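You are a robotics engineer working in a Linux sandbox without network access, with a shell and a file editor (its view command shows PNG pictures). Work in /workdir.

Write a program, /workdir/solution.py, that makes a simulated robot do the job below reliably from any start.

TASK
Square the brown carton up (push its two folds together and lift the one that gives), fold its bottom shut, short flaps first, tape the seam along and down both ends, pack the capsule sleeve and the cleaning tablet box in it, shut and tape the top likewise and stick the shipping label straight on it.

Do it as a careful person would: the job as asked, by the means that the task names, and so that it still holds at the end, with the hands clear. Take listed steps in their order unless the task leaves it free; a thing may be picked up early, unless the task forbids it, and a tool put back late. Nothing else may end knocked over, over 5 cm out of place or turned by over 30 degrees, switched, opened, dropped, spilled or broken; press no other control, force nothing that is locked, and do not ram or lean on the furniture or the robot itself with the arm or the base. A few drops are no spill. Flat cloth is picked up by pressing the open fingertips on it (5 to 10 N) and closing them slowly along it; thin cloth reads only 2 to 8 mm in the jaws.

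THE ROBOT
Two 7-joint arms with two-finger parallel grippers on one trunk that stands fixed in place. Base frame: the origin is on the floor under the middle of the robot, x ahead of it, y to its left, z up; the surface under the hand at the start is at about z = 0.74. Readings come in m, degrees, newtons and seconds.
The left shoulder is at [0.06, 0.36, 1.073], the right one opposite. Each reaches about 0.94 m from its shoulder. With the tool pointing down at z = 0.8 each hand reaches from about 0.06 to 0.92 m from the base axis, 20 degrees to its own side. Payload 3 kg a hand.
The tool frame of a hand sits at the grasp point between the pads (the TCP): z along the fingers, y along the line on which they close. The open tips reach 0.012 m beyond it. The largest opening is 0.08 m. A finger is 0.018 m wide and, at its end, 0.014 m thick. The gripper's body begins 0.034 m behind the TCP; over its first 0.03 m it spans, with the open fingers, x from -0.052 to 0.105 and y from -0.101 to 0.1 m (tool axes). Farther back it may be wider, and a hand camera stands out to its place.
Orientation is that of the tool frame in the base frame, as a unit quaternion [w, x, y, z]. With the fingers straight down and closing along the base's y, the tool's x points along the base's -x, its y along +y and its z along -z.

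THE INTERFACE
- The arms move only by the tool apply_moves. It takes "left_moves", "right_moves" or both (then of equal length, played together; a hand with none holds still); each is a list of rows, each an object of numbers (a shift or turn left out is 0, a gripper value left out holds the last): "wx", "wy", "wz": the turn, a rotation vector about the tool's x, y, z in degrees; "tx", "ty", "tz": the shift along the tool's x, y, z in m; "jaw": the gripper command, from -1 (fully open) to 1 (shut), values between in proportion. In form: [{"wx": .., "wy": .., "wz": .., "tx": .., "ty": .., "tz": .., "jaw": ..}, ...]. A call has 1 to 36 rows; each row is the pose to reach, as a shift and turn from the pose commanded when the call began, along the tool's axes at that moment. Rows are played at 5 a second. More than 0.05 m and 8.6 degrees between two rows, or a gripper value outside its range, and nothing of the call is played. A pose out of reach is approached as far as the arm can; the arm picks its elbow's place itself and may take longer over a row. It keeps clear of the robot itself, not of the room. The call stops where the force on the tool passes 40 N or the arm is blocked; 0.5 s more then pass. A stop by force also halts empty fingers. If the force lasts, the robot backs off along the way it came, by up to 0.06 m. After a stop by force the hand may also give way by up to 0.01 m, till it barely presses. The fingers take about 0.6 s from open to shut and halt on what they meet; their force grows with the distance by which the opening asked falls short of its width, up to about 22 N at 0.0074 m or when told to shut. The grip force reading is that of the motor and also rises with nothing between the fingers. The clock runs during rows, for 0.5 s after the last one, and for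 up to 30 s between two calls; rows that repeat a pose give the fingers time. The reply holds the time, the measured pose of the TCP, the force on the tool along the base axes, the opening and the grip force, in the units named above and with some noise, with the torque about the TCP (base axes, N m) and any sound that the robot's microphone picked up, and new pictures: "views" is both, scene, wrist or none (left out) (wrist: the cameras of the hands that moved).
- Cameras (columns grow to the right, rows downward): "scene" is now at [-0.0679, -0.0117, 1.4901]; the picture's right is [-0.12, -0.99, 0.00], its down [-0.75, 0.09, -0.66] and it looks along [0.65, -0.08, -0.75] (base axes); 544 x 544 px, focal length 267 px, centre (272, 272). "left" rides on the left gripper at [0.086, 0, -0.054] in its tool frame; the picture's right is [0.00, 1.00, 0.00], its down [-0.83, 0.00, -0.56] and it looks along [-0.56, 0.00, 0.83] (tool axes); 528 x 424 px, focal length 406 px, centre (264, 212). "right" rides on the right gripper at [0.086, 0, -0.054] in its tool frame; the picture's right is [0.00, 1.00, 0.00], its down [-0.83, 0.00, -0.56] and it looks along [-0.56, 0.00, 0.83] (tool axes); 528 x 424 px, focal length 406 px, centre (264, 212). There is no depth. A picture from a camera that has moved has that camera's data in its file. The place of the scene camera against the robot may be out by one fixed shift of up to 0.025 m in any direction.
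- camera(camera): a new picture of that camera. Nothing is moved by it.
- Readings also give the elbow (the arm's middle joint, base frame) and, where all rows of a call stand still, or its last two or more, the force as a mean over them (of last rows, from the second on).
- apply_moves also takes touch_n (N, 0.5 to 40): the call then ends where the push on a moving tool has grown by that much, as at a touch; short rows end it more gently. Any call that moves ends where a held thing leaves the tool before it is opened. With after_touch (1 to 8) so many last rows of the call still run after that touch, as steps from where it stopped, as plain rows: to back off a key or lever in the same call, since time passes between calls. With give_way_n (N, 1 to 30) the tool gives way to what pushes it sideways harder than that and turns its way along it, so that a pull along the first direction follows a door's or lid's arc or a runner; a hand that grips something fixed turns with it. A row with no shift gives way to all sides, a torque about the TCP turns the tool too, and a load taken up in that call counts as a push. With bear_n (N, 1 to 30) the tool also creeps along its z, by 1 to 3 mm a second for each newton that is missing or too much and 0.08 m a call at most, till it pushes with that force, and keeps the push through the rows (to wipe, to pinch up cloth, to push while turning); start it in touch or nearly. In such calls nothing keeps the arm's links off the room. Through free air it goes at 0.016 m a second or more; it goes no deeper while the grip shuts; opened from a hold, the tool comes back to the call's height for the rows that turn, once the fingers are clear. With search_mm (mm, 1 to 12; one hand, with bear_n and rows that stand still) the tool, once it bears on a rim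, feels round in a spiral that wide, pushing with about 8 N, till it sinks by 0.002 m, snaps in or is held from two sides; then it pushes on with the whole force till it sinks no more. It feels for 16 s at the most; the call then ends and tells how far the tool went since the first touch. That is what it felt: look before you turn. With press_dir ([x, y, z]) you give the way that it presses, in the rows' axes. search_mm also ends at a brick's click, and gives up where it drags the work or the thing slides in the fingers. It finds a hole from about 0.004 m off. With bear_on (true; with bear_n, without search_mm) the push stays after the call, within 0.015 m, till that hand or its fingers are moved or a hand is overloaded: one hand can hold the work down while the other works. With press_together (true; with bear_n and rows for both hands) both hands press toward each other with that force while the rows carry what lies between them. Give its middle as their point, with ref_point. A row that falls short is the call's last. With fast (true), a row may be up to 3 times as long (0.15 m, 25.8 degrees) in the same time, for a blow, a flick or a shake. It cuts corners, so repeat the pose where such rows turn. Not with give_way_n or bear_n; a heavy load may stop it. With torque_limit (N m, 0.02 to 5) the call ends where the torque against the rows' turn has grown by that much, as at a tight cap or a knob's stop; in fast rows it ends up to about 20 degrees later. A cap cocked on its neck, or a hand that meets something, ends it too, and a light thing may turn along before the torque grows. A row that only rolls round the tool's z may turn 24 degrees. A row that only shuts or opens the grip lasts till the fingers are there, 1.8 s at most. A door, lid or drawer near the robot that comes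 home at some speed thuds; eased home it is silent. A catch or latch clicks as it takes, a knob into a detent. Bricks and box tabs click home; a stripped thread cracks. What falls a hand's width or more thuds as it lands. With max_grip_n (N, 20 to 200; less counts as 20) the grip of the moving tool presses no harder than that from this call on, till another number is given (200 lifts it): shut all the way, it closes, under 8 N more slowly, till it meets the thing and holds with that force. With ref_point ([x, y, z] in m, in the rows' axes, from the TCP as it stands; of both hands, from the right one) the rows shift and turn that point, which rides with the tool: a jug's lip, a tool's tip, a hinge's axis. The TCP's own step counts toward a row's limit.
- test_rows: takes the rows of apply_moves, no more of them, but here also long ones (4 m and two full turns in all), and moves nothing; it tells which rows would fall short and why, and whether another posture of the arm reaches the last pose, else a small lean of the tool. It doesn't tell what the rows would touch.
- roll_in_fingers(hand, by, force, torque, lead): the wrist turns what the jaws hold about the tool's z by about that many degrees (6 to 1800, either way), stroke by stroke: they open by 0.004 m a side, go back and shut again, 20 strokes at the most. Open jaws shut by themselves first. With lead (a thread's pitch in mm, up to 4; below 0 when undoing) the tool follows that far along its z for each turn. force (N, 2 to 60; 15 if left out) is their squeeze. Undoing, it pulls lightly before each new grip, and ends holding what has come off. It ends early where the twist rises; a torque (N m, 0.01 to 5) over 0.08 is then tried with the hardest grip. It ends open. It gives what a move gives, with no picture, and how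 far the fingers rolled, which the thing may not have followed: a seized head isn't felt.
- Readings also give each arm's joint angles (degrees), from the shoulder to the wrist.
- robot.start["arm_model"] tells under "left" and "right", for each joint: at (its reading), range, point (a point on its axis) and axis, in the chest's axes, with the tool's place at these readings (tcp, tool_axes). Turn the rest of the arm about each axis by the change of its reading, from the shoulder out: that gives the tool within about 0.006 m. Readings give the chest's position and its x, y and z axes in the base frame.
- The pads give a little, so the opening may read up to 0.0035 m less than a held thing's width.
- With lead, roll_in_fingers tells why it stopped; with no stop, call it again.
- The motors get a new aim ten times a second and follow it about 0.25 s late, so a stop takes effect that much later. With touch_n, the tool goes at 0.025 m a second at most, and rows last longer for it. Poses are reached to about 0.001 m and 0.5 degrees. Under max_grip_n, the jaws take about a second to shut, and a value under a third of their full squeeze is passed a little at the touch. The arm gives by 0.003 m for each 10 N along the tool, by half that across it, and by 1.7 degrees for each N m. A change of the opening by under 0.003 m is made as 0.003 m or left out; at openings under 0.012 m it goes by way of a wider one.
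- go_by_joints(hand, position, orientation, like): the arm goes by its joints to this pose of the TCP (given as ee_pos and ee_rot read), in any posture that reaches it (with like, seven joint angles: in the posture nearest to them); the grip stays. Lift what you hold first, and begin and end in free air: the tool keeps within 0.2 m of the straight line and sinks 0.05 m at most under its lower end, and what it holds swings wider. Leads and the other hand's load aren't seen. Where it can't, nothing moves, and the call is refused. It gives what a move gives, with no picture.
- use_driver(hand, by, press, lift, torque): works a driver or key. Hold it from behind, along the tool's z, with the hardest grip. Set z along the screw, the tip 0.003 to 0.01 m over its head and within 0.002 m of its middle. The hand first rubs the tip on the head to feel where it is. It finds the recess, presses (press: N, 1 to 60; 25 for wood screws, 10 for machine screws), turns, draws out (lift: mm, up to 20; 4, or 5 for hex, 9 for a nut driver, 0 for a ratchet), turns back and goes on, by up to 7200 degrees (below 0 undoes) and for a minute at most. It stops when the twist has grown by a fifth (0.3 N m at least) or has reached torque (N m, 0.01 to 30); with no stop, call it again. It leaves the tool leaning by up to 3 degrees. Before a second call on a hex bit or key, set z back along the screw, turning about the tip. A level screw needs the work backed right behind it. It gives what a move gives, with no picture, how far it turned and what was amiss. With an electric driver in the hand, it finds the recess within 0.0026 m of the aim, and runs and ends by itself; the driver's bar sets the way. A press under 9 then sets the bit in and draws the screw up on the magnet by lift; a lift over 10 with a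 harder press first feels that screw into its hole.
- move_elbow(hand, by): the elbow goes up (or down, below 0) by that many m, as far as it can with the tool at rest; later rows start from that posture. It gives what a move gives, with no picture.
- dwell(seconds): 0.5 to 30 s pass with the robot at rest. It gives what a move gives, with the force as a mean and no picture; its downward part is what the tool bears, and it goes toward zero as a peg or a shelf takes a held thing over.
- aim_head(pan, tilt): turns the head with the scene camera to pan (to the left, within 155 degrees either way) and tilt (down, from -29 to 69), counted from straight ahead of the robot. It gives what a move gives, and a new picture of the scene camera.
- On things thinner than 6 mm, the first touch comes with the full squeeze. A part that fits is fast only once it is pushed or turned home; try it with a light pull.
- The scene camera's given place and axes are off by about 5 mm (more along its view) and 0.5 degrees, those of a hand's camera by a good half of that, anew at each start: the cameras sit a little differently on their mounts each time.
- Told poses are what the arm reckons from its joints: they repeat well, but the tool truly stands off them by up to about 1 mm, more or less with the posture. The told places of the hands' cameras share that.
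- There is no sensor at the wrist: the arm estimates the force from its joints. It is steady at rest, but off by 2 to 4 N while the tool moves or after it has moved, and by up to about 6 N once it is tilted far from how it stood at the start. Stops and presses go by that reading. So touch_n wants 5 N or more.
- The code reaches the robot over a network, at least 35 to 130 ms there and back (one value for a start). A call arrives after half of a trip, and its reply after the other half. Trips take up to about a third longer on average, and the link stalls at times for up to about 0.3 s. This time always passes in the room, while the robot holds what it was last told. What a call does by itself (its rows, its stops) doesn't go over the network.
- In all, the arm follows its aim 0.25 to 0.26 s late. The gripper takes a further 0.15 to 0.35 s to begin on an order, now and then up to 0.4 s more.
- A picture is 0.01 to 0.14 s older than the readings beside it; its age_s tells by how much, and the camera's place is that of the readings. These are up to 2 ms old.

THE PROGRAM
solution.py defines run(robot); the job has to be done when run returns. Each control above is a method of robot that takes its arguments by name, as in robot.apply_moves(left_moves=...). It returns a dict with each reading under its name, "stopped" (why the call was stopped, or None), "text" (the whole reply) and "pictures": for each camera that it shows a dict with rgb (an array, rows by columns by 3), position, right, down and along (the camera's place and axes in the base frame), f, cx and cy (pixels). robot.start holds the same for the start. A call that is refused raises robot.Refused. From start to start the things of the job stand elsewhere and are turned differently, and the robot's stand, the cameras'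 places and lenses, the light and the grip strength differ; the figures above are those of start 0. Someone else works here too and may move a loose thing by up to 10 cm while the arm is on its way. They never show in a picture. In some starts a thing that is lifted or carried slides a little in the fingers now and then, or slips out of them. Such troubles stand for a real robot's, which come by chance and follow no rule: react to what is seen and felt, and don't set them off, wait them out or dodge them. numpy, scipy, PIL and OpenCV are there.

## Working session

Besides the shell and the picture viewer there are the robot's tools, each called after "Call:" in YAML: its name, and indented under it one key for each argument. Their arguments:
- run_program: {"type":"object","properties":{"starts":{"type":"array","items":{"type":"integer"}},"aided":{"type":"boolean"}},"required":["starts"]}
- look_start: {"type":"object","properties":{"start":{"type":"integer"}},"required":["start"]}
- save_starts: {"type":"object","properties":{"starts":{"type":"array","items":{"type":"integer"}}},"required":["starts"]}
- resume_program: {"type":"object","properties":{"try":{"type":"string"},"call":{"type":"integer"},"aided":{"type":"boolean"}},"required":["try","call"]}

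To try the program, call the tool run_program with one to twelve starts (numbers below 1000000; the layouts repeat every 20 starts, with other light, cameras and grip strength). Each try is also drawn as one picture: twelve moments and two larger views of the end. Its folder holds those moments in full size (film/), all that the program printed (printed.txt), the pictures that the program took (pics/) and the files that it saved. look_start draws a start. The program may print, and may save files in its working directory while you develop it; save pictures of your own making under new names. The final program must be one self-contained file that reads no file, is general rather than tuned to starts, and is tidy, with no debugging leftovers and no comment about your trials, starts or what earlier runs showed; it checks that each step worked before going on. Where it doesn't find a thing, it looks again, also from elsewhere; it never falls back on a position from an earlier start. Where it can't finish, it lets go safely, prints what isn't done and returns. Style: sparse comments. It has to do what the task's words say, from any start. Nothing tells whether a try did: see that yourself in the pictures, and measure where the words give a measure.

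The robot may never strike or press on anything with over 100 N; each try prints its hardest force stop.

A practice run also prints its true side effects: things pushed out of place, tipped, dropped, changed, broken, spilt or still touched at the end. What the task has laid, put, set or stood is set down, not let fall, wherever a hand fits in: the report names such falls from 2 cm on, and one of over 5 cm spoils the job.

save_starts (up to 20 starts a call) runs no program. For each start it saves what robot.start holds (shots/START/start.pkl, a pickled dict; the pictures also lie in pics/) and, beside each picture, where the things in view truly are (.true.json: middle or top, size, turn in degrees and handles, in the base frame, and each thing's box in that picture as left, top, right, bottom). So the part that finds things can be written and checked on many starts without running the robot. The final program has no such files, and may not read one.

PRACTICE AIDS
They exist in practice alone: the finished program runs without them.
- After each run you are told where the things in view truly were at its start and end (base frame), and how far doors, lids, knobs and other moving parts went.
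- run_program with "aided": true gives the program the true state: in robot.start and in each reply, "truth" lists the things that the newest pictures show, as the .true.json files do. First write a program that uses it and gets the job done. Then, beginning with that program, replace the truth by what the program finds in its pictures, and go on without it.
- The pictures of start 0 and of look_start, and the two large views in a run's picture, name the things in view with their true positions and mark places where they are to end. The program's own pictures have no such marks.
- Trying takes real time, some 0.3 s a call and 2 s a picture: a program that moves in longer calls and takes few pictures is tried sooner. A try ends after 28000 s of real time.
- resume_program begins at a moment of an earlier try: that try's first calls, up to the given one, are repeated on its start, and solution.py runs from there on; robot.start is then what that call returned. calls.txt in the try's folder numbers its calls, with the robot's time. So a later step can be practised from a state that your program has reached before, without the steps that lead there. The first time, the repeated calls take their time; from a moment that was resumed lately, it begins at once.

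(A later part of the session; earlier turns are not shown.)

```bash
cd /workdir && cat src/a_base.py src/e_plan.py
```

```text
"""Squares up a carton, tapes its bottom, packs it, tapes its top and labels it."""
import collections
import contextlib
import itertools
from functools import partial

import cv2
import numpy as np
from scipy import ndimage
from scipy.spatial.transform import Rotation, Slerp

X, Y, Z = np.eye(3)
L, R = "left", "right"
HANDS = (L, R)
SIDE, OTHER = {L: 1, R: -1}, {L: R, R: L}
TABLE, MIDDLE = 0.74, -0.08

# A place is (x, y, yaw). The carton's x runs across its seam, its y along it.
HALF = np.array([0.0735, 0.1035, 0.0528])
FLAP = 0.071
UPSIDE_DOWN, LYING, UPRIGHT = TABLE + 0.121, TABLE + 0.0735, TABLE + 0.053
SLEEVE, TABLETS, GUN, LABEL, CARTON = "capsule sleeve", "tablet box", "tape gun", "label", "carton"
SIZE = {SLEEVE: (0.15, 0.04, 0.04), TABLETS: (0.11, 0.045, 0.035)}
GUN_Z = TABLE + 0.029
LABEL_HALF, LABEL_Z, LABEL_ACROSS = (0.057, 0.038), TABLE + 0.075, 0.028


class Failed(Exception):
    pass


class FellShort(Failed):
    pass


def V(*a):
    return np.array(a, float)


def unit(v):
    return np.asarray(v, float) / np.linalg.norm(v)


def rot(axis, degrees):
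    x, y, z = axis
    k, a = np.array([[0, -z, y], [z, 0, -x], [-y, x, 0]]), np.radians(degrees)
    return np.eye(3) + np.sin(a) * k + (1 - np.cos(a)) * k @ k


def frame(z, x):
    z = unit(z)
    x = unit(x - z * (x @ z))
    return np.column_stack([x, np.cross(z, x), z])


def down(yaw=0.0):
    return rot(Z, yaw) @ np.diag([-1.0, 1.0, -1.0])


def turn_between(a, b):
    return np.degrees(np.arccos(np.clip((np.trace(a.T @ b) - 1) / 2, -1, 1)))


def wrap(angle, period=360):
    return (angle + period / 2) % period - period / 2


def ramp(x, a, b):
    return float(np.clip((x - a) / (b - a), 0, 1))


def steps(a, b, size):
    return np.linspace(a, b, int(np.ceil(abs(b - a) / size)) + 1)[1:]


def part_way(a, b, k):
    return np.asarray(a) + (np.asarray(b) - a) * k


def axes(place, z=0.0):
    return V(place[0], place[1], z), rot(Z, place[2])


def placed(points, place):
    origin, K = axes(place)
    return origin + points @ K.T


def shifted(pose, by):
    return pose[0] + by, pose[1]


def block(xs, ys, zs):
    return np.array(list(itertools.product(xs, ys, zs)), float)


HAND_POINTS = np.vstack([block((-0.022, 0.022), np.linspace(-0.1, 0.1, 7), (-0.036, -0.07, -0.11)),
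                         block((0.05, 0.08, 0.108), (-0.013, 0.013), (-0.05, -0.082)),
                         block([-0.052], (-0.016, 0.016), (-0.043, -0.08)), disc(0, 0, 0.05, (-0.15, -0.22))[::3]])
CARRY = 0.12
CORNER, CELL, CELLS = V(0.15, -0.75, TABLE), 0.01, (80, 140, 32)
GRID = CORNER + CELL * np.moveaxis(np.indices(CELLS), 0, -1)
BODIES = {GUN: gun_body(), LABEL: feeder_shape(), CARTON: flat_shape(), **{name: goods_shape(name) for name in SIZE}}


def hand_points(poses, gap=0.0):
    points = np.vstack([HAND_POINTS, block((-0.009, 0.009), (-gap / 2 - 0.014, gap / 2 + 0.014), (0.012, -0.015))])
    return np.vstack([p + points @ r.T for p, r in poses])


def filled(corners, step=0.04):
    low, high = corners.min(0), corners.max(0)
    return block(*(np.linspace(a, b, int((b - a) / step) + 2) for a, b in zip(low, high)))


def solid(parts, place):
    taken = np.zeros(CELLS, bool)
    for part in parts:
        outline, foot = np.int32(16 * (placed(part, place) - CORNER)[:, 1::-1] / CELL), np.zeros(CELLS[:2], np.uint8)
        cv2.fillConvexPoly(foot, cv2.convexHull(outline), 1, shift=4)
        taken |= (foot[..., None] > 0) & (GRID[..., 2] < part[:, 2].max() + CELL / 2)
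    return taken


def traced(points):
    taken, cells = np.zeros(CELLS, bool), np.int32(np.round((points - CORNER) / CELL))
    taken[tuple(cells[np.all((cells >= 0) & (cells < CELLS), axis=1)].T)] = True
    return taken


class Room:
    """Tells how far points keep from the cells that are taken."""

    def __init__(self, *taken):
        taken = np.any(taken, axis=0)
        self.distance = CELL * (ndimage.distance_transform_edt(~taken) - ndimage.distance_transform_edt(taken))

    def clearance(self, points):
        return ndimage.map_coordinates(self.distance, ((points - CORNER) / CELL).T, order=1, mode="nearest").min()


def clutter(views, places):
    """The cells taken by things that are not part of the job. These are taken to rise backward from their foot."""
    ground, bare, covered = GRID[:, :, 0], np.zeros(CELLS[:2], bool), np.zeros(CELLS[:2], bool)
    for view in views:
        known = np.any([view.draw(BODIES[name], place) for name, place in places.items()], axis=0)
        in_sight = (cv2.dilate(np.uint8(known), np.ones((15, 15))) == 0) & view.over_table
        bare |= view.sample(view.table * view.over_table, ground) > 0.5
        covered |= view.sample(in_sight, ground) > 0.99
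    covered = ndimage.binary_closing(ndimage.binary_opening(covered & ~bare, np.ones((2, 2))), np.ones((1, 19))) & ~bare
    height = np.zeros(CELLS[:2])
    for i in range(1, CELLS[0]):
        height[i] = covered[i] * np.clip(height[i - 1] + 1.9 * CELL, 0.025, 0.27)
    return covered[..., None] & (GRID[..., 2] - TABLE <= height[..., None])


def lying_place(bench):
    return V(bench[0] + 0.025, bench[1], 0)


def flip_sweep(flip):
    """The points that the hands and the carton take up in a quarter turn, for several shares of it."""
    before, after = flip[:2]
    body = filled(block((-0.121, 0.121), (-HALF[1], HALF[1]), (-0.07, 0.07)), 0.07)
    if before != LYING:
        body = body[body[:, 0] > -0.07] @ rot(Y, 90).T
    elif after == UPRIGHT:
        body = body[body[:, 0] < 0.07]
    sweep = {}
    for k in (0, 0.3, 0.7, 1):
        poses = [flip_pose(h, flip, k, 0.01 * (0 < k < 1), out) for h in HANDS for out in ([0] if 0 < k < 1 else (0, 0.022))]
        height = TABLE + (before - TABLE) * np.cos(k * np.pi / 2) + (after - TABLE) * np.sin(k * np.pi / 2)
        sweep[k] = np.vstack([hand_points(poses), body @ rot(Y, 90 * k).T + height * Z])
    return sweep


GUN_POINTS = np.vstack([filled(part, 0.03) for part in BODIES[GUN][::2]] + [BODIES[GUN][1]])
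FLAT_POINTS = filled(block((-0.121, 0.121), (-0.17, 0.17), [TABLE + 0.005]))
SQUARING_SWEEP = np.vstack([hand_points([square_pose(h, a, -0.012 * (a < 5)) for a in (2, 20, 45, 70, 105)], 0.046 * (h == R)) for h in HANDS])
FLIP_SWEEPS = [flip_sweep(flip) for flip in FLIPS]
BENCH_SWEEPS = [
    FLIP_SWEEPS[0][1],
    hand_points([short_pose(UPRIGHT, h, a, 0.015 * (a == 0)) for h in HANDS for a in (0, 60, 100, 139)], 0.08),
    hand_points([long_pose(UPRIGHT, h, a) for h in HANDS for a in (-80, -10, 30, 92)], 0.06),
    hand_points([spread_pose(UPRIGHT, h, a) for h in HANDS for a in (60, 115)], 0.06),
    hand_points([hold_pose(UPRIGHT, y, 0) for y in (-0.053, 0.04)] + [gun_pose(UPRIGHT, 0.138, -0.045)]),
    filled(block((-0.03, 0.03), (0.1, 0.18), (UPRIGHT - 0.01, UPRIGHT + 0.05)))]
OPEN_CARTON = [block((-0.14, 0.14), (-HALF[1], HALF[1]), (TABLE, UPRIGHT + 0.09)),
               block((-HALF[0], HALF[0]), (-0.11, 0.11), (TABLE, UPRIGHT + 0.12))]


def turning_sweeps(number, start, end):
    return [placed(points, part_way(start, end, k)) for k, points in FLIP_SWEEPS[number].items()]


def bench_sweeps(bench):
    lying = lying_place(bench)
    return [*(placed(points, bench) for points in BENCH_SWEEPS), *turning_sweeps(1, bench, lying), *turning_sweeps(2, lying, bench)]


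def opening_sweeps(start, flat, bench):
    slide = [placed(FLAT_POINTS, part_way(start, flat, k)) for k in (0.5, 0.75, 1)] * bool(np.any(start != flat))
    return [placed(SQUARING_SWEEP, flat), *turning_sweeps(0, flat, bench)[:-1], *slide]


def lack(room, points, wanted=0.025):
    return max(0.0, wanted - room.clearance(points))


def crowding(room, sweeps):
    return 40 * sum(lack(room, points) ** 2 for points in sweeps)


def stretch(carton):
    """How far the carton stands beyond the line up to which the right arm gets behind its left end with ease."""
    return max(0, carton[0] - 0.43 + 0.7 * (carton[1] + 0.085))


def choose_bench(fixed, goods, edge):
    """Where the carton stands to be shut."""
    def cost(bench):
        x, y, yaw = bench
        sweeps = bench_sweeps(bench)
        return (crowding(fixed, sweeps) + 0.1 * lack(goods, np.vstack(sweeps)) + 0.6 * stretch(bench) + 0.3 * max(0, 0.43 - x)
                + max(0, edge + 0.095 - x) + 0.0004 * abs(yaw + 2) + 0.02 * abs(y + 0.1))

    benches = block(np.arange(0.42, 0.47, 0.005), np.arange(-0.17, -0.045, 0.01), (-8, -5, -2, 1, 4))
    return min((bench for bench in benches if stretch(bench) < 0.02), key=cost)


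def choose_flat(fixed, goods, edge, start, bench):
    """Where the flat carton is squared up: where it lies, if there is room and the elbows allow it."""
    def cost(flat):
        x, y, yaw = flat
        sweeps = opening_sweeps(start, flat, bench)
        folded = max(0, 0.405 + 0.0045 * abs(yaw - 2 + 40 * min(0, y)) - x)
        overhang = max(0, edge + 0.085 + 0.0017 * abs(yaw) - x)
        moved = 0.003 * np.any(flat != start) + 0.02 * np.linalg.norm((flat - start) * (1, 1, 0.002))
        return (crowding(fixed, sweeps) + 0.1 * lack(goods, np.vstack(sweeps), 0.015) + 2 * folded + 2 * overhang
                + 0.3 * max(0, y - 0.04) + 0.01 * max(0, abs(yaw) - 20) + max(0, x - 0.51) + moved)

    rough = sorted([start, *block(np.arange(0.4, 0.505, 0.015), np.arange(-0.18, 0.07, 0.015), range(-15, 21, 5))], key=cost)
    return max((climb(lambda flat: -cost(flat), flat, (0.007, 0.007, 2), 2) for flat in rough[:8]), key=lambda result: result[1])[0]


def grasp_points(name, lean=28, roll=0):
    pose = grasp_pose(name, lean, roll)
    return hand_points([pose, shifted(pose, 0.05 * Z)], SIZE[name][1] + 0.022)


Way = collections.namedtuple("Way", "cramped hand end lean roll onward goal")


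def grasps(name, place, room, leans=(28,)):
    """The ways to take a thing, the roomiest first. `end` is its place as seen from the end that is held."""
    ways = []
    for h, end, lean, roll in itertools.product(HANDS, (place, place + V(0, 0, 180)), leans, (0, 14, -14)):
        cramped = 2 * lack(room, placed(grasp_points(name, lean, roll), end), 0.02) + 0.02 * max(0, SIDE[h] * (MIDDLE - end[1]))
        ways.append(Way(cramped + 0.0005 * abs(roll) + 0.00005 * abs(lean), h, end, lean, roll, [], None))
    return sorted(ways, key=lambda way: way.cramped)


def bearing(h, place):
    """How far a thing is from a shoulder, and by how much it is turned from pointing at it."""
    dx, dy = 0.06 - place[0], 0.36 * SIDE[h] - place[1]
    return np.hypot(dx, dy), wrap(place[2] - np.degrees(np.arctan2(dy, dx)))


def carried(h, a, b, k):
    """The place of a thing on its way from a to b, turning the way round that the wrist can go."""
    place = part_way(a, b, k)
    place[2] += part_way(bearing(h, a)[1], bearing(h, b)[1], k) - bearing(h, place)[1]
    return place


def packings(name, start, room, carton):
    for way in grasps(name, start, room):
        goals = {heading: carton + V(0, 0, 90 * heading) for heading in (-1, 1)}
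        for heading, goal in sorted(goals.items(), key=lambda item: abs(bearing(way.hand, item[1])[1])):
            over = [levelled(on(carried(way.hand, way.end, goal, k), grasp_pose(name))) for k in (0, 0.5)]
            inside = [on(carton, pack_pose(1 if name == SLEEVE else -1, heading, z)) for z in (1.03, 0.87, 0.817)]
            yield way._replace(onward=over + inside)


def parkings(name, start, now, later, swept, edge):
    """Ways to set a thing down clear of the carton's path, where it can be taken again."""
    body, hand, upright = filled(BODIES[name][0], 0.03), grasp_points(name), grasp_points(name, 0)
    ways, takes = [], grasps(name, start, now, (0, 14, -14, 28))
    for h in HANDS:
        spots = []
        for place in block(np.arange(0.28, 0.72, 0.02), MIDDLE + SIDE[h] * np.arange(-0.1, 0.51, 0.02), range(-180, 180, 30)):
            (reach, turn), points = bearing(h, place), placed(body, place)
            to_wrist = reach + 0.17 * np.cos(np.radians(turn))
            if reach > 0.28 and to_wrist < 0.73 and abs(turn) < 95 and points[:, 0].min() > edge + 0.015 and now.clearance(points) > 0.01:
                cramped = 2 * lack(swept, points, 0.03) + lack(now, points) + lack(later, placed(hand, place), 0.03)
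                spots.append((cramped + lack(now, placed(upright, place), 0.02) + 0.03 * max(0, reach - 0.55), place))
        for (cost, place), way in itertools.product(sorted(spots, key=lambda spot: spot[0])[:100], takes):
            if way.hand == h:
                effort = np.linalg.norm(wrap(place - way.end) * (0.005, 0.005, 3e-5))
                ways.append(way._replace(cramped=way.cramped + cost + effort, goal=place))
    for way in sorted(ways, key=lambda way: way.cramped):
        places, load = [carried(way.hand, way.end, way.goal, k) for k in steps(0, 1, 0.125)], np.vstack([grasp_points(name, way.lean), body])
        if min(now.clearance(placed(load + CARRY * Z, place)) for place in places) > 0.015 and now.clearance(placed(load, way.goal)) > 0.008:
            *over, pose = [on(place, grasp_pose(name, way.lean)) for place in (*places[1::2], way.goal)]
            yield way._replace(onward=[*(shifted(p, CARRY * Z) for p in over), pose, levelled(pose)])


def taking_poses(name, way):
    return on(way.end, grasp_pose(name, way.lean, way.roll)), shifted(on(way.end, grasp_pose(name, way.lean)), CARRY * Z)


def first_in_reach(name, ways, arms):
    tried = collections.Counter()
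    for way in ways:
        kind, arm = (way.hand, way.end[2], way.lean, way.roll), arms[way.hand]
        pose, lifted = taking_poses(name, way)
        if not tried[kind] and arm.posture([levelled(pose), pose, lifted])[1] < 4:
            tried[kind] = 99
        tried[kind] += 1
        if tried[kind] < 4 and arm.posture([levelled(pose), pose, lifted, *way.onward])[1] > 4:
            return way


def out_of_bounds(point, edge):
    return max(0, bearing(R, point)[0] - 0.7) + max(0, edge + 0.08 - point[0])


def hanging_route(start, end, room, edge):
    """The places through which the gun is carried while it hangs by its tail: behind the carton, if that is in the way."""
    body = fallen(GUN_POINTS, (0, 0, 0, HANGING_Z + GUN_TAIL[0], 90, 0))

    def route(v):
        return np.array([start + (*v[:2], 0), v[2:5], v[5:], end])

    def cost(v):
        places = route(v)
        sweeps = [placed(body, place) for a, b in zip(places, places[1:]) for place in np.linspace(a, b, 10)]
        return (crowding(room, sweeps) + sum(out_of_bounds(place, edge) for place in places) + 0.05 * np.hypot(*v[:2])
                + 0.01 * np.linalg.norm(np.diff(places[:, :2], axis=0), axis=1).sum())

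    guesses = [(0, 0, 0.6, start[1], start[2], 0.6, end[1], yaw) for yaw in (start[2], end[2])]
    guesses.append((0, 0, 0.6, start[1], end[2], 0.6, end[1], end[2]))
    return route(max((climb(lambda v: -cost(v), v, (0.03, 0.03, *(0.03, 0.03, 20) * 2), 2) for v in guesses), key=lambda result: result[1])[0])


def rightings(lie, place, room, edge, arm):
    """Ways to raise the fallen gun by its tail till it hangs, carry it to its place and lay it down on its plate."""
    yaw, pitch, over = lie[2], lie[4], 180 * (abs(wrap(lie[5])) > 90)
    nose = fallen(GUN_TAIL, lie) - on((0, 0, yaw), tail_pose(pitch, 0))[0]
    for goal in (V(x, *place[1:]) for x in (place[0], 0.44, 0.47) if x >= max(place[0], 0.41)):
        end = V(*placed(GUN_NOSE, goal)[:2], yaw + over + wrap(goal[2] - yaw - over))
        route, ways = hanging_route(V(*nose[:2], yaw + over), end, room, edge), []
        for turn, lean in ((0, 0), (0, 20), (0, -10), (180, 0), (180, -20), (180, 10)):
            rise = [shifted(on((0, 0, yaw), tail_pose(part_way(pitch, 90, k), turn, lean * (1 - k))), part_way(nose, (*route[0, :2], 0.02), k))
                    for k in np.linspace(0, 1, 8)]
            carry = [on(spot, (HANGING_Z * Z, down(turn - over))) for spot in route]
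            lay = [on(end, tail_pose(a, turn - over, -a / 2)) for a in range(70, -1, -10)]
            ways.append((rise, carry + [raised(lay[0], HANGING_Z)], lay))
        for rise, carry, lay in sorted(ways, key=lambda way: lack(room, hand_points(way[0], 0.056))):
            if room.clearance(hand_points(rise[:1])) > 0 and arm.posture([levelled(rise[0]), *rise, *carry, *lay])[1] > 3:
                yield rise, carry, lay


def slidings(lie, goal):
    start, end = (V(*fallen(GUN_HUB, (*place, *lie[3:]))[:2], place[2]) for place in (lie[:3], goal))
    return [(0, [on(start, hub_pose(turn, 0.06)), *(on(place, hub_pose(turn, -0.006)) for place in (start, end))])
            for turn in (90, -90, 0, 180)]


def tippings(lie, room):
    """Strokes that tilt a gun by its roll till it comes off its edge, and their cost: onto its plate is best."""
    up, place = np.sign(wrap(lie[5])), V(*fallen(GUN_HUB, lie)[:2], lie[2])
    for side, camera in itertools.product((-1, 1), (-X, X)):
        at, tool = fallen(GUN_HUB + 0.036 * up * Y, lie), rot(Z, lie[2]) @ rot(Y, lie[4]) @ rot(X, 90 * up) @ frame(-up * Y, camera)
        pivot, turns = placed(V(0, 0.025 * side, TABLE), place), [rot(axes(place)[1][:, 0], -side * a) for a in (0, 14, 28, 42)]
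        poses = [(pivot + turn @ (at - pivot), turn @ tool) for turn in turns]
        above, away = (shifted(pose, -0.06 * pose[1][:, 2]) for pose in poses[::3])
        body = fallen(GUN_POINTS, (-GUN_HUB[0], 0.07 * side, 0, GUN_Z, 0, 180 * (side != up)))
        yield lack(room, placed(body, place)) + 0.008 * (side != up) + 0.001 * camera[0], [above, *poses, away]


def roomier(lie, room, edge):
    """A place nearby at which there is room for the hand at the gun's tail."""
    hand = hand_points([(fallen(GUN_TAIL, (0, 0, 0, *lie[3:])), down())], 0.056)
    body = fallen(GUN_POINTS, (0, 0, 0, *lie[3:]))

    def cost(place):
        return (crowding(room, [placed(hand, place), placed(body, place)]) + 0.02 * np.linalg.norm((place - lie[:3]) * (1, 1, 0.002))
                + out_of_bounds(placed(GUN_TAIL, place), edge - 0.1) + out_of_bounds(placed(GUN_HUB, place), edge))

    return climb(lambda place: -cost(place), lie[:3], (0.02, 0.02, 10), 2)[0]


def choose_peeling(label, carton, room, arms, blocked):
    """The hand that takes the label, its swing and its pitch."""
    def rating(way):
        h, swing, pitch = way
        peel = peel_poses(h, swing, label, pitch)
        margin = min(arms[h].posture(poses)[1] for poses in ([levelled(peel[0]), *peel], lay_poses(h, swing, carton)))
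        by_other_arm = swing == 0 and bearing(OTHER[h], peel[0][0] - 0.25 * peel[0][1][:, 2])[0] < 0.25
        cramped = lack(room, hand_points(peel[1:3] + peel[-3:-2], 0.045), 0.02)
        return min(margin, 15) - 0.1 * swing - 15 * by_other_arm - 1500 * cramped - 50 * (way in blocked)

    return max(((h, *angles) for h in (R, L) for angles in ((0, 45), (25, 58))), key=rating)
```

```bash
cd /workdir && cat src/d_poses.py src/b_motion.py
```

```text
# Poses are (position, rotation) of a hand, in the axes of the thing that they work on.
LOOKOUT = {L: (V(0.35, 0.27, 1.25), rot(Z, -12) @ rot(Y, 12) @ down()),
           R: (V(0.35, -0.39, 1.25), rot(Z, 12) @ rot(Y, 12) @ down())}
HOME = {L: (V(0.38, 0.36, 1.06), down()), R: (V(0.38, -0.46, 1.06), down())}
ASIDE = {L: (V(0.42, 0.54, 1.06), down()), R: (V(0.42, -0.6, 1.06), down())}
GUN_GRIP, GUN_ROLLER = V(0.056, 0, 0), V(0.235, -0.033, 0)
GUN_TAIL, GUN_HUB, GUN_NOSE, HANGING_Z = V(-0.035, 0, GUN_Z), V(0.128, 0.024, GUN_Z), V(0.247, 0, GUN_Z), 1.085
GUN_TOOL = rot(Y, -17.5) @ down()
WRIST_CLEAR = (70, 25, -15, 125, 25, 0, -10), 6
ELBOW_OUT = (-90, -60, 115, 158, 120, 48, -88), 1


def on(place, pose):
    origin, K = axes(place)
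    return origin + K @ pose[0], K @ pose[1]


def raised(pose, z):
    return V(*pose[0][:2], max(z, pose[0][2])), pose[1]


def touch(at, r, toward, gap=0.0, finger=0):
    """The pose in which the fingertips' leading corner, edge or face, seen along `toward`, lies at `at`."""
    corners = np.array([r @ V(x, side * (gap / 2 + y), 0.012) for x in (-0.009, 0.009) for y in (0, 0.014)
                        for side in (-1, 1) if side * finger >= 0])
    depth = corners @ toward
    weight = np.exp((depth - depth.max()) / 0.0007)
    lead = weight @ corners / weight.sum()
    return at - lead - toward * (depth.max() - lead @ toward), r


def view_pose(h, target, distance, lean=20):
    along = unit(V(np.tan(np.radians(lean)), -0.15 * SIDE[h], -1))
    r = frame(along, Y) @ CAMERA_AXES
    return target - distance * along - r @ CAMERA_AT, r


def side_view(target, yaw):
    return target - down(yaw) @ (0.42 * CAMERA_AXES[2] + CAMERA_AT), down(yaw)


def rolled(pose, angle):
    """The hand turned about its camera's line of sight."""
    r = pose[1] @ rot(unit(CAMERA_AXES[2]), angle)
    return pose[0] + (pose[1] - r) @ CAMERA_AT, r


def square_pose(h, a, push=0.0, press=0.003):
    """The end walls have risen by a degrees. The left hand backs one fold, the right one hooks the other."""
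    fold, s = V(0, 0.17 - 0.06 * ramp(a, 30, 75), TABLE), np.radians(a)
    if h == L:
        tilt, away = 7 + 23 * ramp(a, 30, 70), ramp(a, 105, 130)
        r = rot(X, -tilt) @ down(-90)
        out = max(0, 0.012 - 0.08 / np.tan(np.radians(min(a, 105)))) + 0.1 * away
        up = 0.001 + 0.018 * np.sin(np.radians(tilt)) + 0.003 * ramp(a, 15, 30) + 0.12 * away
        return fold + V(0, out, up) - r @ V(-0.009, 0, 0.012), r
    tilt = 10 - 5 * ramp(a, 55, 85) - 5 * ramp(a, 100, 120)
    r = rot(X, tilt) @ down()
    along = -0.2 - 0.14 * np.cos(s) + push + (0.002 - push) * ramp(a, 5, 30)
    up = 0.0036 + 0.14 * np.sin(s) + (0.0035 - 0.046 * np.sin(np.radians(tilt)) - press) * ramp(a, 70, 95)
    return fold + V(0, along, up) - r @ V(0, -0.023, 0.012), r


# Quarter turns of the carton: its middle's height before and after, where it is clamped, the hands' first pitch.
FLIPS = ((LYING, UPSIDE_DOWN, V(-0.015, 0, 0.02), -30), (UPSIDE_DOWN, LYING, V(-0.03, 0, 0), -35),
         (LYING, UPRIGHT, V(-0.03, 0, 0.02), -50))


def flip_pose(h, flip, k, lift=0.0, out=-0.002):
    before, after, grip, pitch = flip
    s, a = SIDE[h], 90 * k * (before != after)
    height = TABLE + (before - TABLE) * np.cos(np.radians(a)) + (after - TABLE) * np.sin(np.radians(a)) + lift
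    r = rot(Y, pitch + a) @ rot(X, s * 28) @ frame(-s * Y, Z) @ rot(X, -10 if h == L else 14)
    return touch(rot(Y, a) @ grip + V(0, s * (HALF[1] + out), height), r, -s * Y)


def flap_pose(hinge, inward, angle, r, reach, off, gap, finger=0):
    a = np.radians(angle)
    normal = np.sin(a) * Z - np.cos(a) * inward
    return touch(hinge + reach * (np.cos(a) * Z + np.sin(a) * inward) + (0.00175 + off) * normal, r, -normal, gap, finger)


def short_pose(z, h, a, off=0.0):
    s = SIDE[h]
    r = rot(X, -s * np.interp(a, (0, 90, 135), (35, 25, 20))) @ down()
    return flap_pose(V(-0.008, s * 0.102, z + 0.0465), -s * Y, a, r, 0.038, off, 0.08, -s)


def long_pose(z, h, a, off=0.0):
    s, lean = -SIDE[h], np.interp(a, (-65, -25, 10), (0, 15, 30))
    r, hinge = rot(Y, s * lean) @ down(90 + 90 * s), V(s * 0.072, 0, z + 0.051)
    if a < -lean:
        return hinge + FLAP * rot(Y, -s * a) @ Z + r @ V(0.0105 + off, 0, 0.001), r
    return flap_pose(hinge, -s * X, a, r, np.interp(a, (40, 70), (0.058, 0.042)), off, 0.06)


def spread_pose(z, h, a, off=0.0):
    s = -SIDE[h]
    r = rot(Y, s * np.interp(a, (30, 90), (30, 18))) @ down(90 + 90 * s)
    off += 0.013 * np.tan(np.radians(max(0, 30 - a)))
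    return flap_pose(V(s * 0.072, 0, z + 0.051), s * X, a, r, np.interp(a, (30, 70), (0.058, 0.05)), off, 0.06)


def hold_pose(z, along, up):
    return touch(V(0, along, z + HALF[2] + up), rot(Z, -45) @ rot(Y, -28) @ down(), -Z, 0.06)


def gun_grasp():
    return GUN_GRIP + GUN_Z * Z, GUN_TOOL


def gun_pose(z, along, up, pitch=-85, slid=0.0):
    """The roller's axis lies over the seam at y = along, `up` above the carton's top."""
    x = rot(X, -pitch) @ -Y
    gun = np.column_stack([x, np.cross(X, x), X])
    return V(0, along, z + HALF[2] + up) + gun @ (GUN_GRIP - GUN_ROLLER - slid * X), gun @ GUN_TOOL


def gun_detour(z):
    """From the right, behind the hand that holds the flaps, to the left end wall."""
    ways = [(V(x, y, 1.065), rot(Y, a) @ GUN_TOOL) for x, y, a in ((0.12, -0.28, 45), (0.11, 0.07, 45), (0.06, 0.16, 62))]
    return ways + [gun_pose(z, 0.15, 0), gun_pose(z, 0.138, -0.045)]


def tail_pose(pitch, turn, lean=0.0):
    """The gun stands on its nose, which is the origin, and pivots in the fingers that hold its tail."""
    return rot(Y, pitch) @ (GUN_TAIL - GUN_NOSE) + (TABLE + 0.029 * np.cos(np.radians(pitch))) * Z, rot(Y, lean) @ down(turn)


def hub_pose(turn, up):
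    return touch(V(0, 0, TABLE + 0.056 + up), down(turn), -Z, 0.07)


def end_view(h, z):
    r = rot(X, -20 * SIDE[h]) @ down(-90 * SIDE[h])
    return V(0, SIDE[h] * HALF[1], z + 0.02) - r @ (0.2 * CAMERA_AXES[2] + CAMERA_AT), r


def grasp_pose(name, lean=28, roll=0):
    """Near the thing's rear end and leaning back from the rest of it, or more upright and nearer its middle."""
    length, _, height = SIZE[name]
    at = V((0.016 - length / 2) * lean / 28, 0, TABLE + height / 2) + rot(X, roll) @ Z * (height / 2 - 0.004)
    return at, rot(X, roll) @ rot(Y, -lean) @ down(180)


def pack_pose(side, end, z):
    return V(side * 0.023, -end * 0.035, z), rot(Y, -side * 6) @ down(-90 * end)


def pinch_pose(h, swing, at, pitch=45):
    """Fingers one above the other, pitched down along x and swung to their arm's side, with their tips at `at`."""
    r = frame(rot(Y, pitch) @ X, -SIDE[h] * Y) @ rot(Y, swing)
    return at - 0.012 * r[:, 2], r


def peel_poses(h, swing, label, pitch):
    """Up to the label's free end, bending it up as the fingers close, and off the feeder."""
    bent = [pinch_pose(h, swing, V(-0.019, 0, LABEL_Z + 0.005 * k) - (0.02 + 1e-4 * swing) * rot(Y, k * pitch) @ X, pitch)
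            for k in np.linspace(0, 1, 8)]
    before = [shifted(bent[0], up * Z - 0.04 * rot(Y, pitch) @ X) for up in (0.04, 0)]
    return [on(label, pose) for pose in before + bent + [shifted(bent[-1], V(-0.03, 0, up)) for up in (0.06, 0.16)]]


def lay_poses(h, swing, carton):
    """The label's loose end touches down, the rest is drawn out flat, and the fingers slide off it."""
    far_end = (LABEL_ACROSS, -SIDE[h] * LABEL_HALF[0], -90 * SIDE[h])
    tips = ((0.06, 0.15), (0.058, 0.085), (0.063, 0.075), (0.078, 0.055), (0.088, 0.035), (0.09, 0.02), (0.12, 0.02), (0.14, 0.12))
    return [on(carton, on(far_end, pinch_pose(h, swing, V(-back, 0, UPRIGHT + HALF[2] + up)))) for back, up in tips]


def dab_pose(h, along, up):
    s = SIDE[h]
    return touch(V(LABEL_ACROSS, s * along, UPRIGHT + HALF[2] + up), rot(X, -22 * s) @ down(-90 * s), -Z, 0.03)


class Arm:
    """Kinematics, to choose postures that keep the elbow up and the joints off their limits."""

    def __init__(self, model, chest):
        self.q0 = np.radians(model["at"])
        self.low, self.high = np.radians(model["range"]).T
        self.low[3] = max(self.low[3], np.radians(35))
        self.points = np.array(model["point"]) + chest
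        self.axes = np.array([unit(a) for a in model["axis"]])
        self.tcp = np.array(model["tcp"]) + chest
        self.tool = Rotation.from_matrix(np.array(model["tool_axes"]).T).as_matrix()

    def forward(self, q):
        r, t, points, spins = np.eye(3), np.zeros(3), [], []
        for point, axis, angle in zip(self.points, self.axes, np.degrees(q - self.q0)):
            points.append(r @ point + t)
            spins.append(r @ axis)
            m = rot(spins[-1], angle)
            r, t = m @ r, m @ (t - points[-1]) + points[-1]
        p = r @ self.tcp + t
        return p, r @ self.tool, np.vstack([np.cross(spins, p - points).T, 0.3 * np.transpose(spins)])

    def solve(self, pose, q, rounds):
        for _ in range(rounds):
            at, tool, jac = self.forward(q)
            miss = np.r_[pose[0] - at, 0.3 * Rotation.from_matrix(pose[1] @ tool.T).as_rotvec()]
            if np.linalg.norm(miss) < 3e-4:
                break
            dq = jac.T @ np.linalg.solve(jac @ jac.T + 1e-4 * np.eye(6), miss)
            q = np.clip(q + dq * min(1, 0.4 / abs(dq).max()), self.low, self.high)
        return q, np.linalg.norm(miss)

    def follow(self, poses, q):
        """The least distance from a joint limit along the poses, in degrees, and the last posture."""
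        least = 180.0
        for pose in poses[:1] + path(poses[0], poses[1:], 0.07, 16):
            q, miss = self.solve(pose, q, 12)
            least = min(least, np.degrees(np.minimum(q - self.low, self.high - q)).min() - 1000 * miss)
            if least < -10:
                break
        return least, q

    def posture(self, poses):
        """A natural posture at poses[0] from which the arm can follow them all, and its margin."""
        found = []
        for twist, roll in itertools.product((0, 70, -70), (-150, -45, 60)):
            q = np.radians([20, 10, 0, 130, twist, 60, roll])
            for _ in range(3):
                q[2] = 0
                q, miss = self.solve(poses[0], q, 15)
            if all(abs(q - other).max() > 0.3 for other in found):
                found.append(q)
        margins = [self.follow(poses, q)[0] for q in found]
        costs = [abs(q[2]) + abs(q[0]) / 2 + max(0, abs(q[4]) - 1.8) + max(0, -q[5]) / 2 - min(m, 20) / 50 + 3 * (m < 0)
                 for q, m in zip(found, margins)]
        return found[np.argmin(costs)], margins[np.argmin(costs)]

    def leading_to(self, poses, like, joint):
        """The posture at poses[0] from which the arm gets to the last pose with one joint as in `like`."""
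        q = np.radians(like)
        for _ in range(10):
            q[joint] = np.radians(like[joint])
            q = self.solve(poses[-1], q, 15)[0]
        return self.follow(poses[::-1], q)[::-1]


def between(a, b, shares):
    turns = Slerp([0, 1], Rotation.from_matrix([a[1], b[1]]))(shares).as_matrix()
    return [(a[0] + (b[0] - a[0]) * k, r) for k, r in zip(shares, turns)]


def path(start, poses, step, turn=8.0):
    out = []
    for a, b in zip([start, *poses], poses):
        n = int(max(np.linalg.norm(b[0] - a[0]) / step, turn_between(a[1], b[1]) / turn) + 0.99)
        out += between(a, b, np.linspace(0, 1, n + 1)[1:]) if n else []
    return out or list(poses[-1:])


def nearest(poses, pose):
    return np.argmin([np.linalg.norm(p - pose[0]) + 0.003 * turn_between(r, pose[1]) for p, r in poses])


def levelled(pose):
    """The pose at a height for travelling: over the things, with the wrist under the lamp."""
    return V(*pose[0][:2], np.clip(pose[0][2], 1.03, 1.06)), pose[1]


class Bot:
    def __init__(self, robot):
        self.robot, self.last, self.heard = robot, robot.start, ""
        self.arms = {h: Arm(robot.start["arm_model"][h], np.array(robot.start["chest position"])) for h in HANDS}
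        self.aim = {h: self.pose(h) for h in HANDS}

    def pose(self, h):
        w, x, y, z = self.last[h + "_ee_rot"]
        return V(*self.last[h + "_ee_pos"]), Rotation.from_quat([x, y, z, w]).as_matrix()

    def force(self, h):
        return V(*self.last[h + "_contact_force"])

    def joints(self, h):
        return np.radians(self.last[h + "_joint angles"])

    def gap(self, h):
        return self.last[h + "_finger_gap"]

    def sync(self, *hands):
        self.aim.update({h: self.pose(h) for h in hands})

    def take(self, reply, touching=False):
        self.last = reply
        self.heard += " ".join(line for line in reply["text"].split("\n") if "heard" in line)
        if reply["stopped"]:
            self.sync(*HANDS)
            if not touching:
                raise Failed(f"the arm was stopped: {reply['stopped']}")

    def rows(self, h, poses, gaps):
        at, tool = self.aim[h]
        rows = []
        for (p, r), gap in zip(poses, gaps):
            move = (*tool.T @ (p - at), *np.degrees(Rotation.from_matrix(tool.T @ r).as_rotvec()))
            rows.append(dict(zip(("tx", "ty", "tz", "wx", "wy", "wz"), map(float, move))))
            if gap is not None:
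                rows[-1]["jaw"] = float(np.clip(1 - gap / 0.04, -1, 1))
        return rows

    def play(self, paths, gaps=None, **options):
        """Plays one pose a row for each hand in paths; gaps holds an opening, or one for each row."""
        count = max(map(len, paths.values()))
        paths = {h: poses + poses[-1:] * (count - len(poses)) for h, poses in paths.items()}
        gaps = {h: np.broadcast_to((gaps or {}).get(h), count) for h in paths}
        for i in range(0, count, 36):
            moves = {h + "_moves": self.rows(h, poses[i:i + 36], gaps[h][i:]) for h, poses in paths.items()}
            self.aim.update({h: poses[i:i + 36][-1] for h, poses in paths.items()})
            self.take(self.robot.apply_moves(**moves, **options), "touch_n" in options)
            if self.last["stopped"]:
                return
            for h in paths:
                (p, r), (aim, tool) = self.pose(h), self.aim[h]
                if np.linalg.norm(p - aim) > 0.015 or turn_between(r, tool) > 6:
                    self.sync(*HANDS)
                    raise FellShort(f"the {h} arm fell short")

    def creep(self, h, *poses, step=0.004, gap=None, **options):
        self.play({h: path(self.aim[h], poses, step)}, {h: gap}, **options)

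    def lower(self, h, pose, slack=0.004):
        self.creep(h, pose, step=0.005, touch_n=10)
        if np.linalg.norm(self.aim[h][0] - pose[0]) > slack:
            raise Failed(f"the {h} hand met something")

    def move_all(self, routes, gaps=None, step=0.045):
        paths = {}
        for h, poses in routes.items():
            *early, before, end = [self.aim[h]] + path(self.aim[h], poses, step)
            paths[h] = (early + [before])[1:] + between(before, end, (0.6, 0.9, 1.0))
        self.play(paths, gaps)

    def move(self, h, *poses, step=0.045, gap=None):
        self.move_all({h: poses}, {h: gap}, step)

    def jaws(self, h, gap):
        self.play({h: [self.aim[h]] * 6}, {h: gap})

    def dwell(self, seconds):
        self.take(self.robot.dwell(seconds=seconds))

    def turn_joints(self, h, pose, posture):
        x, y, z, w = Rotation.from_matrix(pose[1]).as_quat().tolist()
        try:
            reply = self.robot.go_by_joints(hand=h, position=pose[0].tolist(), orientation=[w, x, y, z], like=np.degrees(posture).tolist())
        except self.robot.Refused:
            way = [self.arms[h].forward(part_way(self.joints(h), posture, k)) for k in steps(0, 0.9, 0.1)]
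            return self.move(h, *map(levelled, way), pose)
        self.aim[h] = pose
        self.take(reply)

    def drawn_in(self, h, pose, posture):
        """The pose moved toward the arm's own shoulder as far as this posture allows, and the posture there."""
        x, y, _ = pose[0]
        for share in (1, 0.6, 0.3, 0):
            near = shifted(pose, share * V(min(0, 0.5 - x), SIDE[h] * max(0, 0.2 - SIDE[h] * (y - MIDDLE)), 0))
            slack, q = self.arms[h].follow([pose, near], posture)
            if slack > 5:
                break
        return near, q

    def enter(self, routes, gaps=None, like=None):
        """Takes each hand over the things to the first of its poses, in a posture that suits them all."""
        ways = {}
        for h in sorted(routes, key=lambda h: abs(self.aim[h][0][1] - MIDDLE)):
            arm, poses = self.arms[h], [levelled(routes[h][0]), *routes[h]]
            best, margin = arm.posture(poses) if like is None else arm.leading_to(poses, *like)
            aside, posture = self.drawn_in(h, poses[0], best)
            way = [levelled(self.aim[h])] + [aside] * (len(routes) > 1)
            on_the_way, q = arm.follow([self.aim[h], *way, poses[0]], self.joints(h))
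            if on_the_way < 2 or abs(q - best).max() > (0.1 if like else 0.35) or arm.follow(poses, q)[0] < min(15, margin - 2):
                with contextlib.suppress(FellShort):
                    self.move(h, way[0])
                    if way[0][0][0] > 0.52:
                        self.move(h, self.drawn_in(h, way[0], self.joints(h))[0])
                self.turn_joints(h, aside, posture)
                way = []
            elif len(routes) > 1:
                self.move(h, *way)
                way = []
            ways[h] = way + poses[:2]
        self.move_all(ways, gaps)
```

```bash
cd /workdir && cat mkdev.py x.sh; cat src/z_dev.py | head -120; ls runs | tail -40; ls runs/138_start3019; sed -n 272,325p src/f_job.py
```

```text
#!/usr/bin/env python
# mkdev.py FIRST LAST [run folder prefix]
import os,sys,glob,pickle,zlib,base64
first,last=int(sys.argv[1]),int(sys.argv[2]); state=''; call=0
if len(sys.argv)>3:
    d=glob.glob(f'/workdir/runs/{sys.argv[3]}*')[0]; raw=open(glob.glob(f'{d}/**/state{first}.pkl',recursive=True)[0],'rb').read()
    state=base64.b64encode(zlib.compress(raw)).decode(); call=pickle.loads(raw)['call']; print(d.split('/')[-1],'call',call)
s=''.join(open(f).read() for f in sorted(glob.glob('/workdir/src/[a-f]_*.py')))+open('/workdir/src/z_dev.py').read().replace('#STATE',f'FIRST, LAST, CALL0, TRIES, STATE = {first}, {last}, {call}, {os.environ.get("TRIES", 2)}, "{state}"')
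open('/workdir/solution.py','w').write(s); compile(s,'s','exec')
#!/bin/bash
# x.sh file [FIRST prefix]: dev build + experiment file (redefines run or Job methods)
/workdir/mkdev.py ${2:-0} ${3:-17} $4 && cat $1 >> /workdir/solution.py && python -m py_compile /workdir/solution.py
import base64, pickle, sys, traceback, zlib
np.set_printoptions(precision=3, suppress=True, linewidth=200)
#STATE
LOG = open("log.txt", "w", buffering=1)
VERBOSE = FIRST > 0


def log(*a, loud=False):
    print(*a, file=LOG)
    if loud or VERBOSE:
        print(*a)


WATCH = {"capsule sleeve": "cap", "cleaning tablet box": "tab", "red tape gun": "gun", "label feeder": "feeder", "brown carton": "carton"}


class Spy:
    def __init__(self, robot):
        self.r, self.start, self.Refused, self.n, self.T, self.t = robot, robot.start, robot.Refused, CALL0, {}, 0
        self.last, self.seen, self.inhand, self.shots = robot.start, {}, {}, []

    def watch(self, reply):
        for t in reply.get("truth", []):
            n = WATCH.get(t["name"])
            if n is None:
                continue
            c = V(*t["centre"])
            poses = {}
            for h in HANDS:
                w, x, y, z = self.last[h + "_ee_rot"]
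                poses[h] = V(*self.last[h + "_ee_pos"]), Rotation.from_quat([x, y, z, w]).as_matrix()
            h = min(HANDS, key=lambda h: np.linalg.norm(poses[h][0] - c))
            d = np.linalg.norm(poses[h][0] - c)
            holder = [k for k, v in self.job.held.items() if v[0][:3] == n or v[0] == GUN and n == "gun"]
            if holder:
                rel = poses[holder[0]][1].T @ (c - poses[holder[0]][0])
                if n in self.inhand and np.linalg.norm(rel - self.inhand[n]) > 0.004:
                    log("  SLID", self.n, n, (1000 * self.inhand[n]).round(), (1000 * rel).round(), t["yaw"], t.get("tilt"), loud=np.linalg.norm(rel - self.inhand[n]) > 0.008 and not (n != 'gun' and poses[holder[0]][0][2] < 0.83 and self.t > 400))
                    self.inhand[n] = rel
                self.inhand.setdefault(n, rel)
            else:
                if n in self.seen and n not in self.inhand and np.linalg.norm(c - self.seen[n][0]) > 0.015 and (n != "carton" or min(d, self.seen[n][1]) > 0.19):
                    log("  MOVED", n, "calls", self.seen[n][2], self.n, "t%.0f" % self.t, self.seen[n][0], c, "tcp %.2f>%.2f" % (self.seen[n][1], d), loud=n != "carton" or self.n - self.seen[n][2] < 3)
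                self.inhand.pop(n, None)
            self.seen[n] = c, d, self.n

    def __getattr__(self, name):
        def call(**kw):
            before = self.last
            try:
                reply = getattr(self.r, name)(**kw)
            except self.Refused as e:
                log("  ! refused", name, kw.get("hand"), str(e)[:150], loud=name != "go_by_joints")
                raise
            self.n += 1
            self.t = reply.get("time_s", self.t)
            if "time_s" in reply:
                self.last = reply
            for line in reply["text"].split("\n"):
                if "short" in line or "leant" in line or ("heard" in line and "rip" not in line and "snap" not in line) or "stopped in" in line:
                    log("  !", self.n, line[:200 if "short" in line else 100], loud="as much as was asked" not in line)
            if name == "go_by_joints":
                h = kw["hand"]
                arm, q0, q1 = self.job.bot.arms[h], *(np.radians(r[h + "_joint angles"]) for r in (before, reply))
                poses = [arm.forward(q0 + (q1 - q0) * k)[:2] for k in np.linspace(0, 1, 15)]
                tops = np.array([p - r[:, 2] * d for p, r in poses for d in (0.21, 0.255)])
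                lamp = np.maximum(1.39 - tops[:, 2], 0.57 - 0.47 * (tops[:, 2] - 1.39) - tops[:, 0])[tops[:, 1] > -0.25]
                print("  J", self.n, h[0], *np.degrees(q0).round().astype(int), ">", *np.degrees(q1).round().astype(int), "low %.2f lamp %.2f" % (hand_points(poses)[:, 2].min(), lamp.min(initial=1) - 0.05), file=LOG)
            self.T = {t["name"].replace("brown carton ", ""): t for t in reply.get("truth", [])} or self.T
            self.shots = self.shots[-5:] + list(reply.get("pictures", {}).items())
            self.watch(reply)
            return reply
        return call


def true_place(T, name):
    if name in SIZE:
        t = T.get("capsule sleeve" if name == SLEEVE else "cleaning tablet box")
        return t and V(*t["centre"][:2], t["yaw"])
    if name == LABEL:
        t = T.get("shipping label")
        return t and V(*t["centre"][:2], t["yaw"] + 90)
    if name == GUN:
        t = T.get("red tape gun")
        return t and V(*t["handles"][0][:2], t["yaw"])
    w = T.get("back wall")
    if w and w["now"] > 170:
        a = wrap(np.degrees(np.arctan2(w["axis"][1], w["axis"][0])), 180)
        return V(*(V(*w["centre"]) + rot(Z, a) @ V(0, 0.07, 0))[:2], a)
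    for a, c, turn in (("left", "right", 0), ("back", "front", 90)):
        for end in ("bottom", "top"):
            if f"{a} {end} flap" in T and f"{c} {end} flap" in T:
                p, q = (np.array(T[f"{n} {end} flap"]["pivot"]) for n in (a, c))
                if abs(p[2] - q[2]) < 0.02 and p[2] > 0.825:
                    return V(*(p + q)[:2] / 2, np.degrees(np.arctan2(*(p - q)[1::-1])) - 90 + turn)
    if w and abs(w["axis"][2]) < 0.3:
        return V(*w["centre"][:2], np.degrees(np.arctan2(w["axis"][1], w["axis"][0])))


def short(v):
    if isinstance(v, (np.ndarray, tuple, list)):
        v = np.asarray(v, float)
        return str(v.round().astype(int) if abs(v).max() > 1.2 and not isinstance(v, tuple) else v.round(3)).replace("  ", " ")
    return "%.4f" % v if isinstance(v, (float, np.floating)) else str(v)[:40]


def note(self, tag, *a):
    T = self.robot.T
    if tag in SHAPES:
        p = true_place(T, tag)
        err = "?" if p is None else "%.0f %.0f %.1f" % (*(a[0] - [*p, *a[0][3:]])[:2] * 1000, wrap(a[0][2] - p[2], 180))
        fl = " ".join(f"{n[0]}{n.split()[1][0]}{t['now']:.0f}" for n, t in sorted(T.items()) if "now" in t and n[0] in "bl") if tag == CARTON else ""
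        log(" ", tag[:3], "%.3f %.3f" % tuple(a[0][:2]), a[0][2:].round(1), "m%.2f" % a[1], "err", err, fl, loud=a[1] < 0.65)
    elif tag == "fallen":
        t = T.get("red tape gun")
        log("  fallen", self.robot.n, "-" if a[0] is None else "%.3f %.3f %.0f z%.3f p%.0f r%.0f" % (*a[0][:2], wrap(a[0][2]), a[0][3], *wrap(a[0][4:])), "m%.2f" % a[1], len(a[2]),
            "| true", t and "%.3f %.3f %.0f z%.3f tilt %s" % (*t["handles"][0][:2], t["yaw"], t["handles"][0][2], t.get("tilt")))
        pickle.dump(([(np.uint8(np.clip(self.robot.shots[-len(a[2]) + i][1]["rgb"], 0, 255)), self.robot.shots[-len(a[2]) + i][0], {k: v for k, v in self.robot.shots[-len(a[2]) + i][1].items() if k != "rgb"}) for i in range(len(a[2]))],
                     t, a[0], {c: l.__dict__ for c, l in self.lenses.items()}), open(f"fallen{self.robot.n}.pkl", "wb"))
    elif tag == "peek":
134_start609
135_start602
136_start610
136_start611
136_start612
136_start613
136_start614
136_start615
136_start616
136_start617
136_start618
136_start619
137_start3000
137_start3001
137_start3002
137_start3003
137_start3004
137_start3005
137_start3006
137_start3007
137_start3008
137_start3009
138_start3010
138_start3011
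138_start3012
138_start3013
138_start3014
138_start3015
138_start3016
138_start3017
138_start3018
138_start3019
139_start3007
139_start3015
140_start3007
141_start3015
142_start3015
143_start611
144_start612
144_start616
calls.txt
film
film.png
pics
printed.txt
solution.py
        """Both hands bend two opposite flaps together, so that the carton stays put, and hold them till the creases set."""
        bot, place, (start, limit, back) = self.bot, self.places[CARTON], angles
        bot.enter({h: [on(place, shifted(pose(h, start, hover), 0.03 * Z)), *(on(place, pose(h, a)) for a in (start, 10, 90, limit))]
                   for h in (R, L)}, {h: gap for h in HANDS})
        self.confirm(CARTON, L)
        bot.move_all({h: [on(place, pose(h, start, hover))] for h in HANDS}, step=0.015)
        self.both(place, lambda h, off: pose(h, start, off), hover * V(0.66, 0.33, 0.13, 0))
        self.both(place, pose, [*steps(start, -10, 4)] * (start < -10) + [*steps(max(start, -10), 40, 2.8), *steps(40, limit, 4.5)])
        bot.dwell(seconds)
        self.both(place, pose, steps(limit, back, 5))
        bot.move_all({h: [shifted(bot.aim[h], axes(place)[1] @ (away * (SIDE[h], SIDE[h], 1)))] for h in HANDS})

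    def fold_short_flaps(self, z):
        self.bend(partial(short_pose, z), (0, 152 if z == UPSIDE_DOWN else 139, 65), 0.08, 25, V(0, 0.05, 0.13))

    def fold_long_flaps(self, z):
        self.bend(partial(long_pose, z), (0 if z == UPSIDE_DOWN else -75, 92, 30), 0.06, 20, V(-0.03, 0, 0.1))

    def spread_flaps(self):
        self.bend(partial(spread_pose, UPRIGHT), (0, 115, 45), 0.06, 3, 0.1 * Z, 0.008)

    def gun_way(self, place):
        """The poses down to the gun, and the posture that they need if it lies close to the shoulder."""
        pose = on(place, gun_grasp())
        way = [shifted(pose, V(max(0.04, 0.49 - pose[0][0]), 0, 0.24)), shifted(pose, 0.05 * Z), pose]
        return way, ELBOW_OUT if self.bot.arms[R].posture(way)[1] < 9 else None

    def take_gun(self, shift=0.0):
        """Picks the gun up. It is to be put down again this far ahead of where it lay."""
        bot, ((high, above, pose), like) = self.bot, self.gun_way(self.places[GUN])
        bot.enter({R: [high, above, pose]}, {R: 0.05}, like)
        bot.move(R, above)
        self.confirm(GUN, R)
        bot.lower(R, pose)
        bot.jaws(R, 0.0)
        self.gun_shift += shift
        place = self.places[GUN] + shift * X
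        way, like = self.gun_way(place)
        self.held[R] = Load(GUN, 0.015, place, way[::2], like)
        bot.move(R, above, high)
        self.check_held(R)

    def put_back(self, h):
        *_, place, way_back, like = self.held[h]
        if like:
            self.bot.enter({h: way_back}, like=like)
        self.set_down(h, place, *way_back)

    def find_fallen_gun(self):
        """Looks at it from all sides: where it was last, and then all over the table."""
        spots = [self.places[GUN], (0.55, -0.35), (0.5, 0.15), (0.62, -0.1), (0.5, -0.55)]
        for _ in range(7):
            target, views = V(*spots.pop(0)[:2], GUN_Z), []
            for yaw in (0, 70, -70, 180):
```

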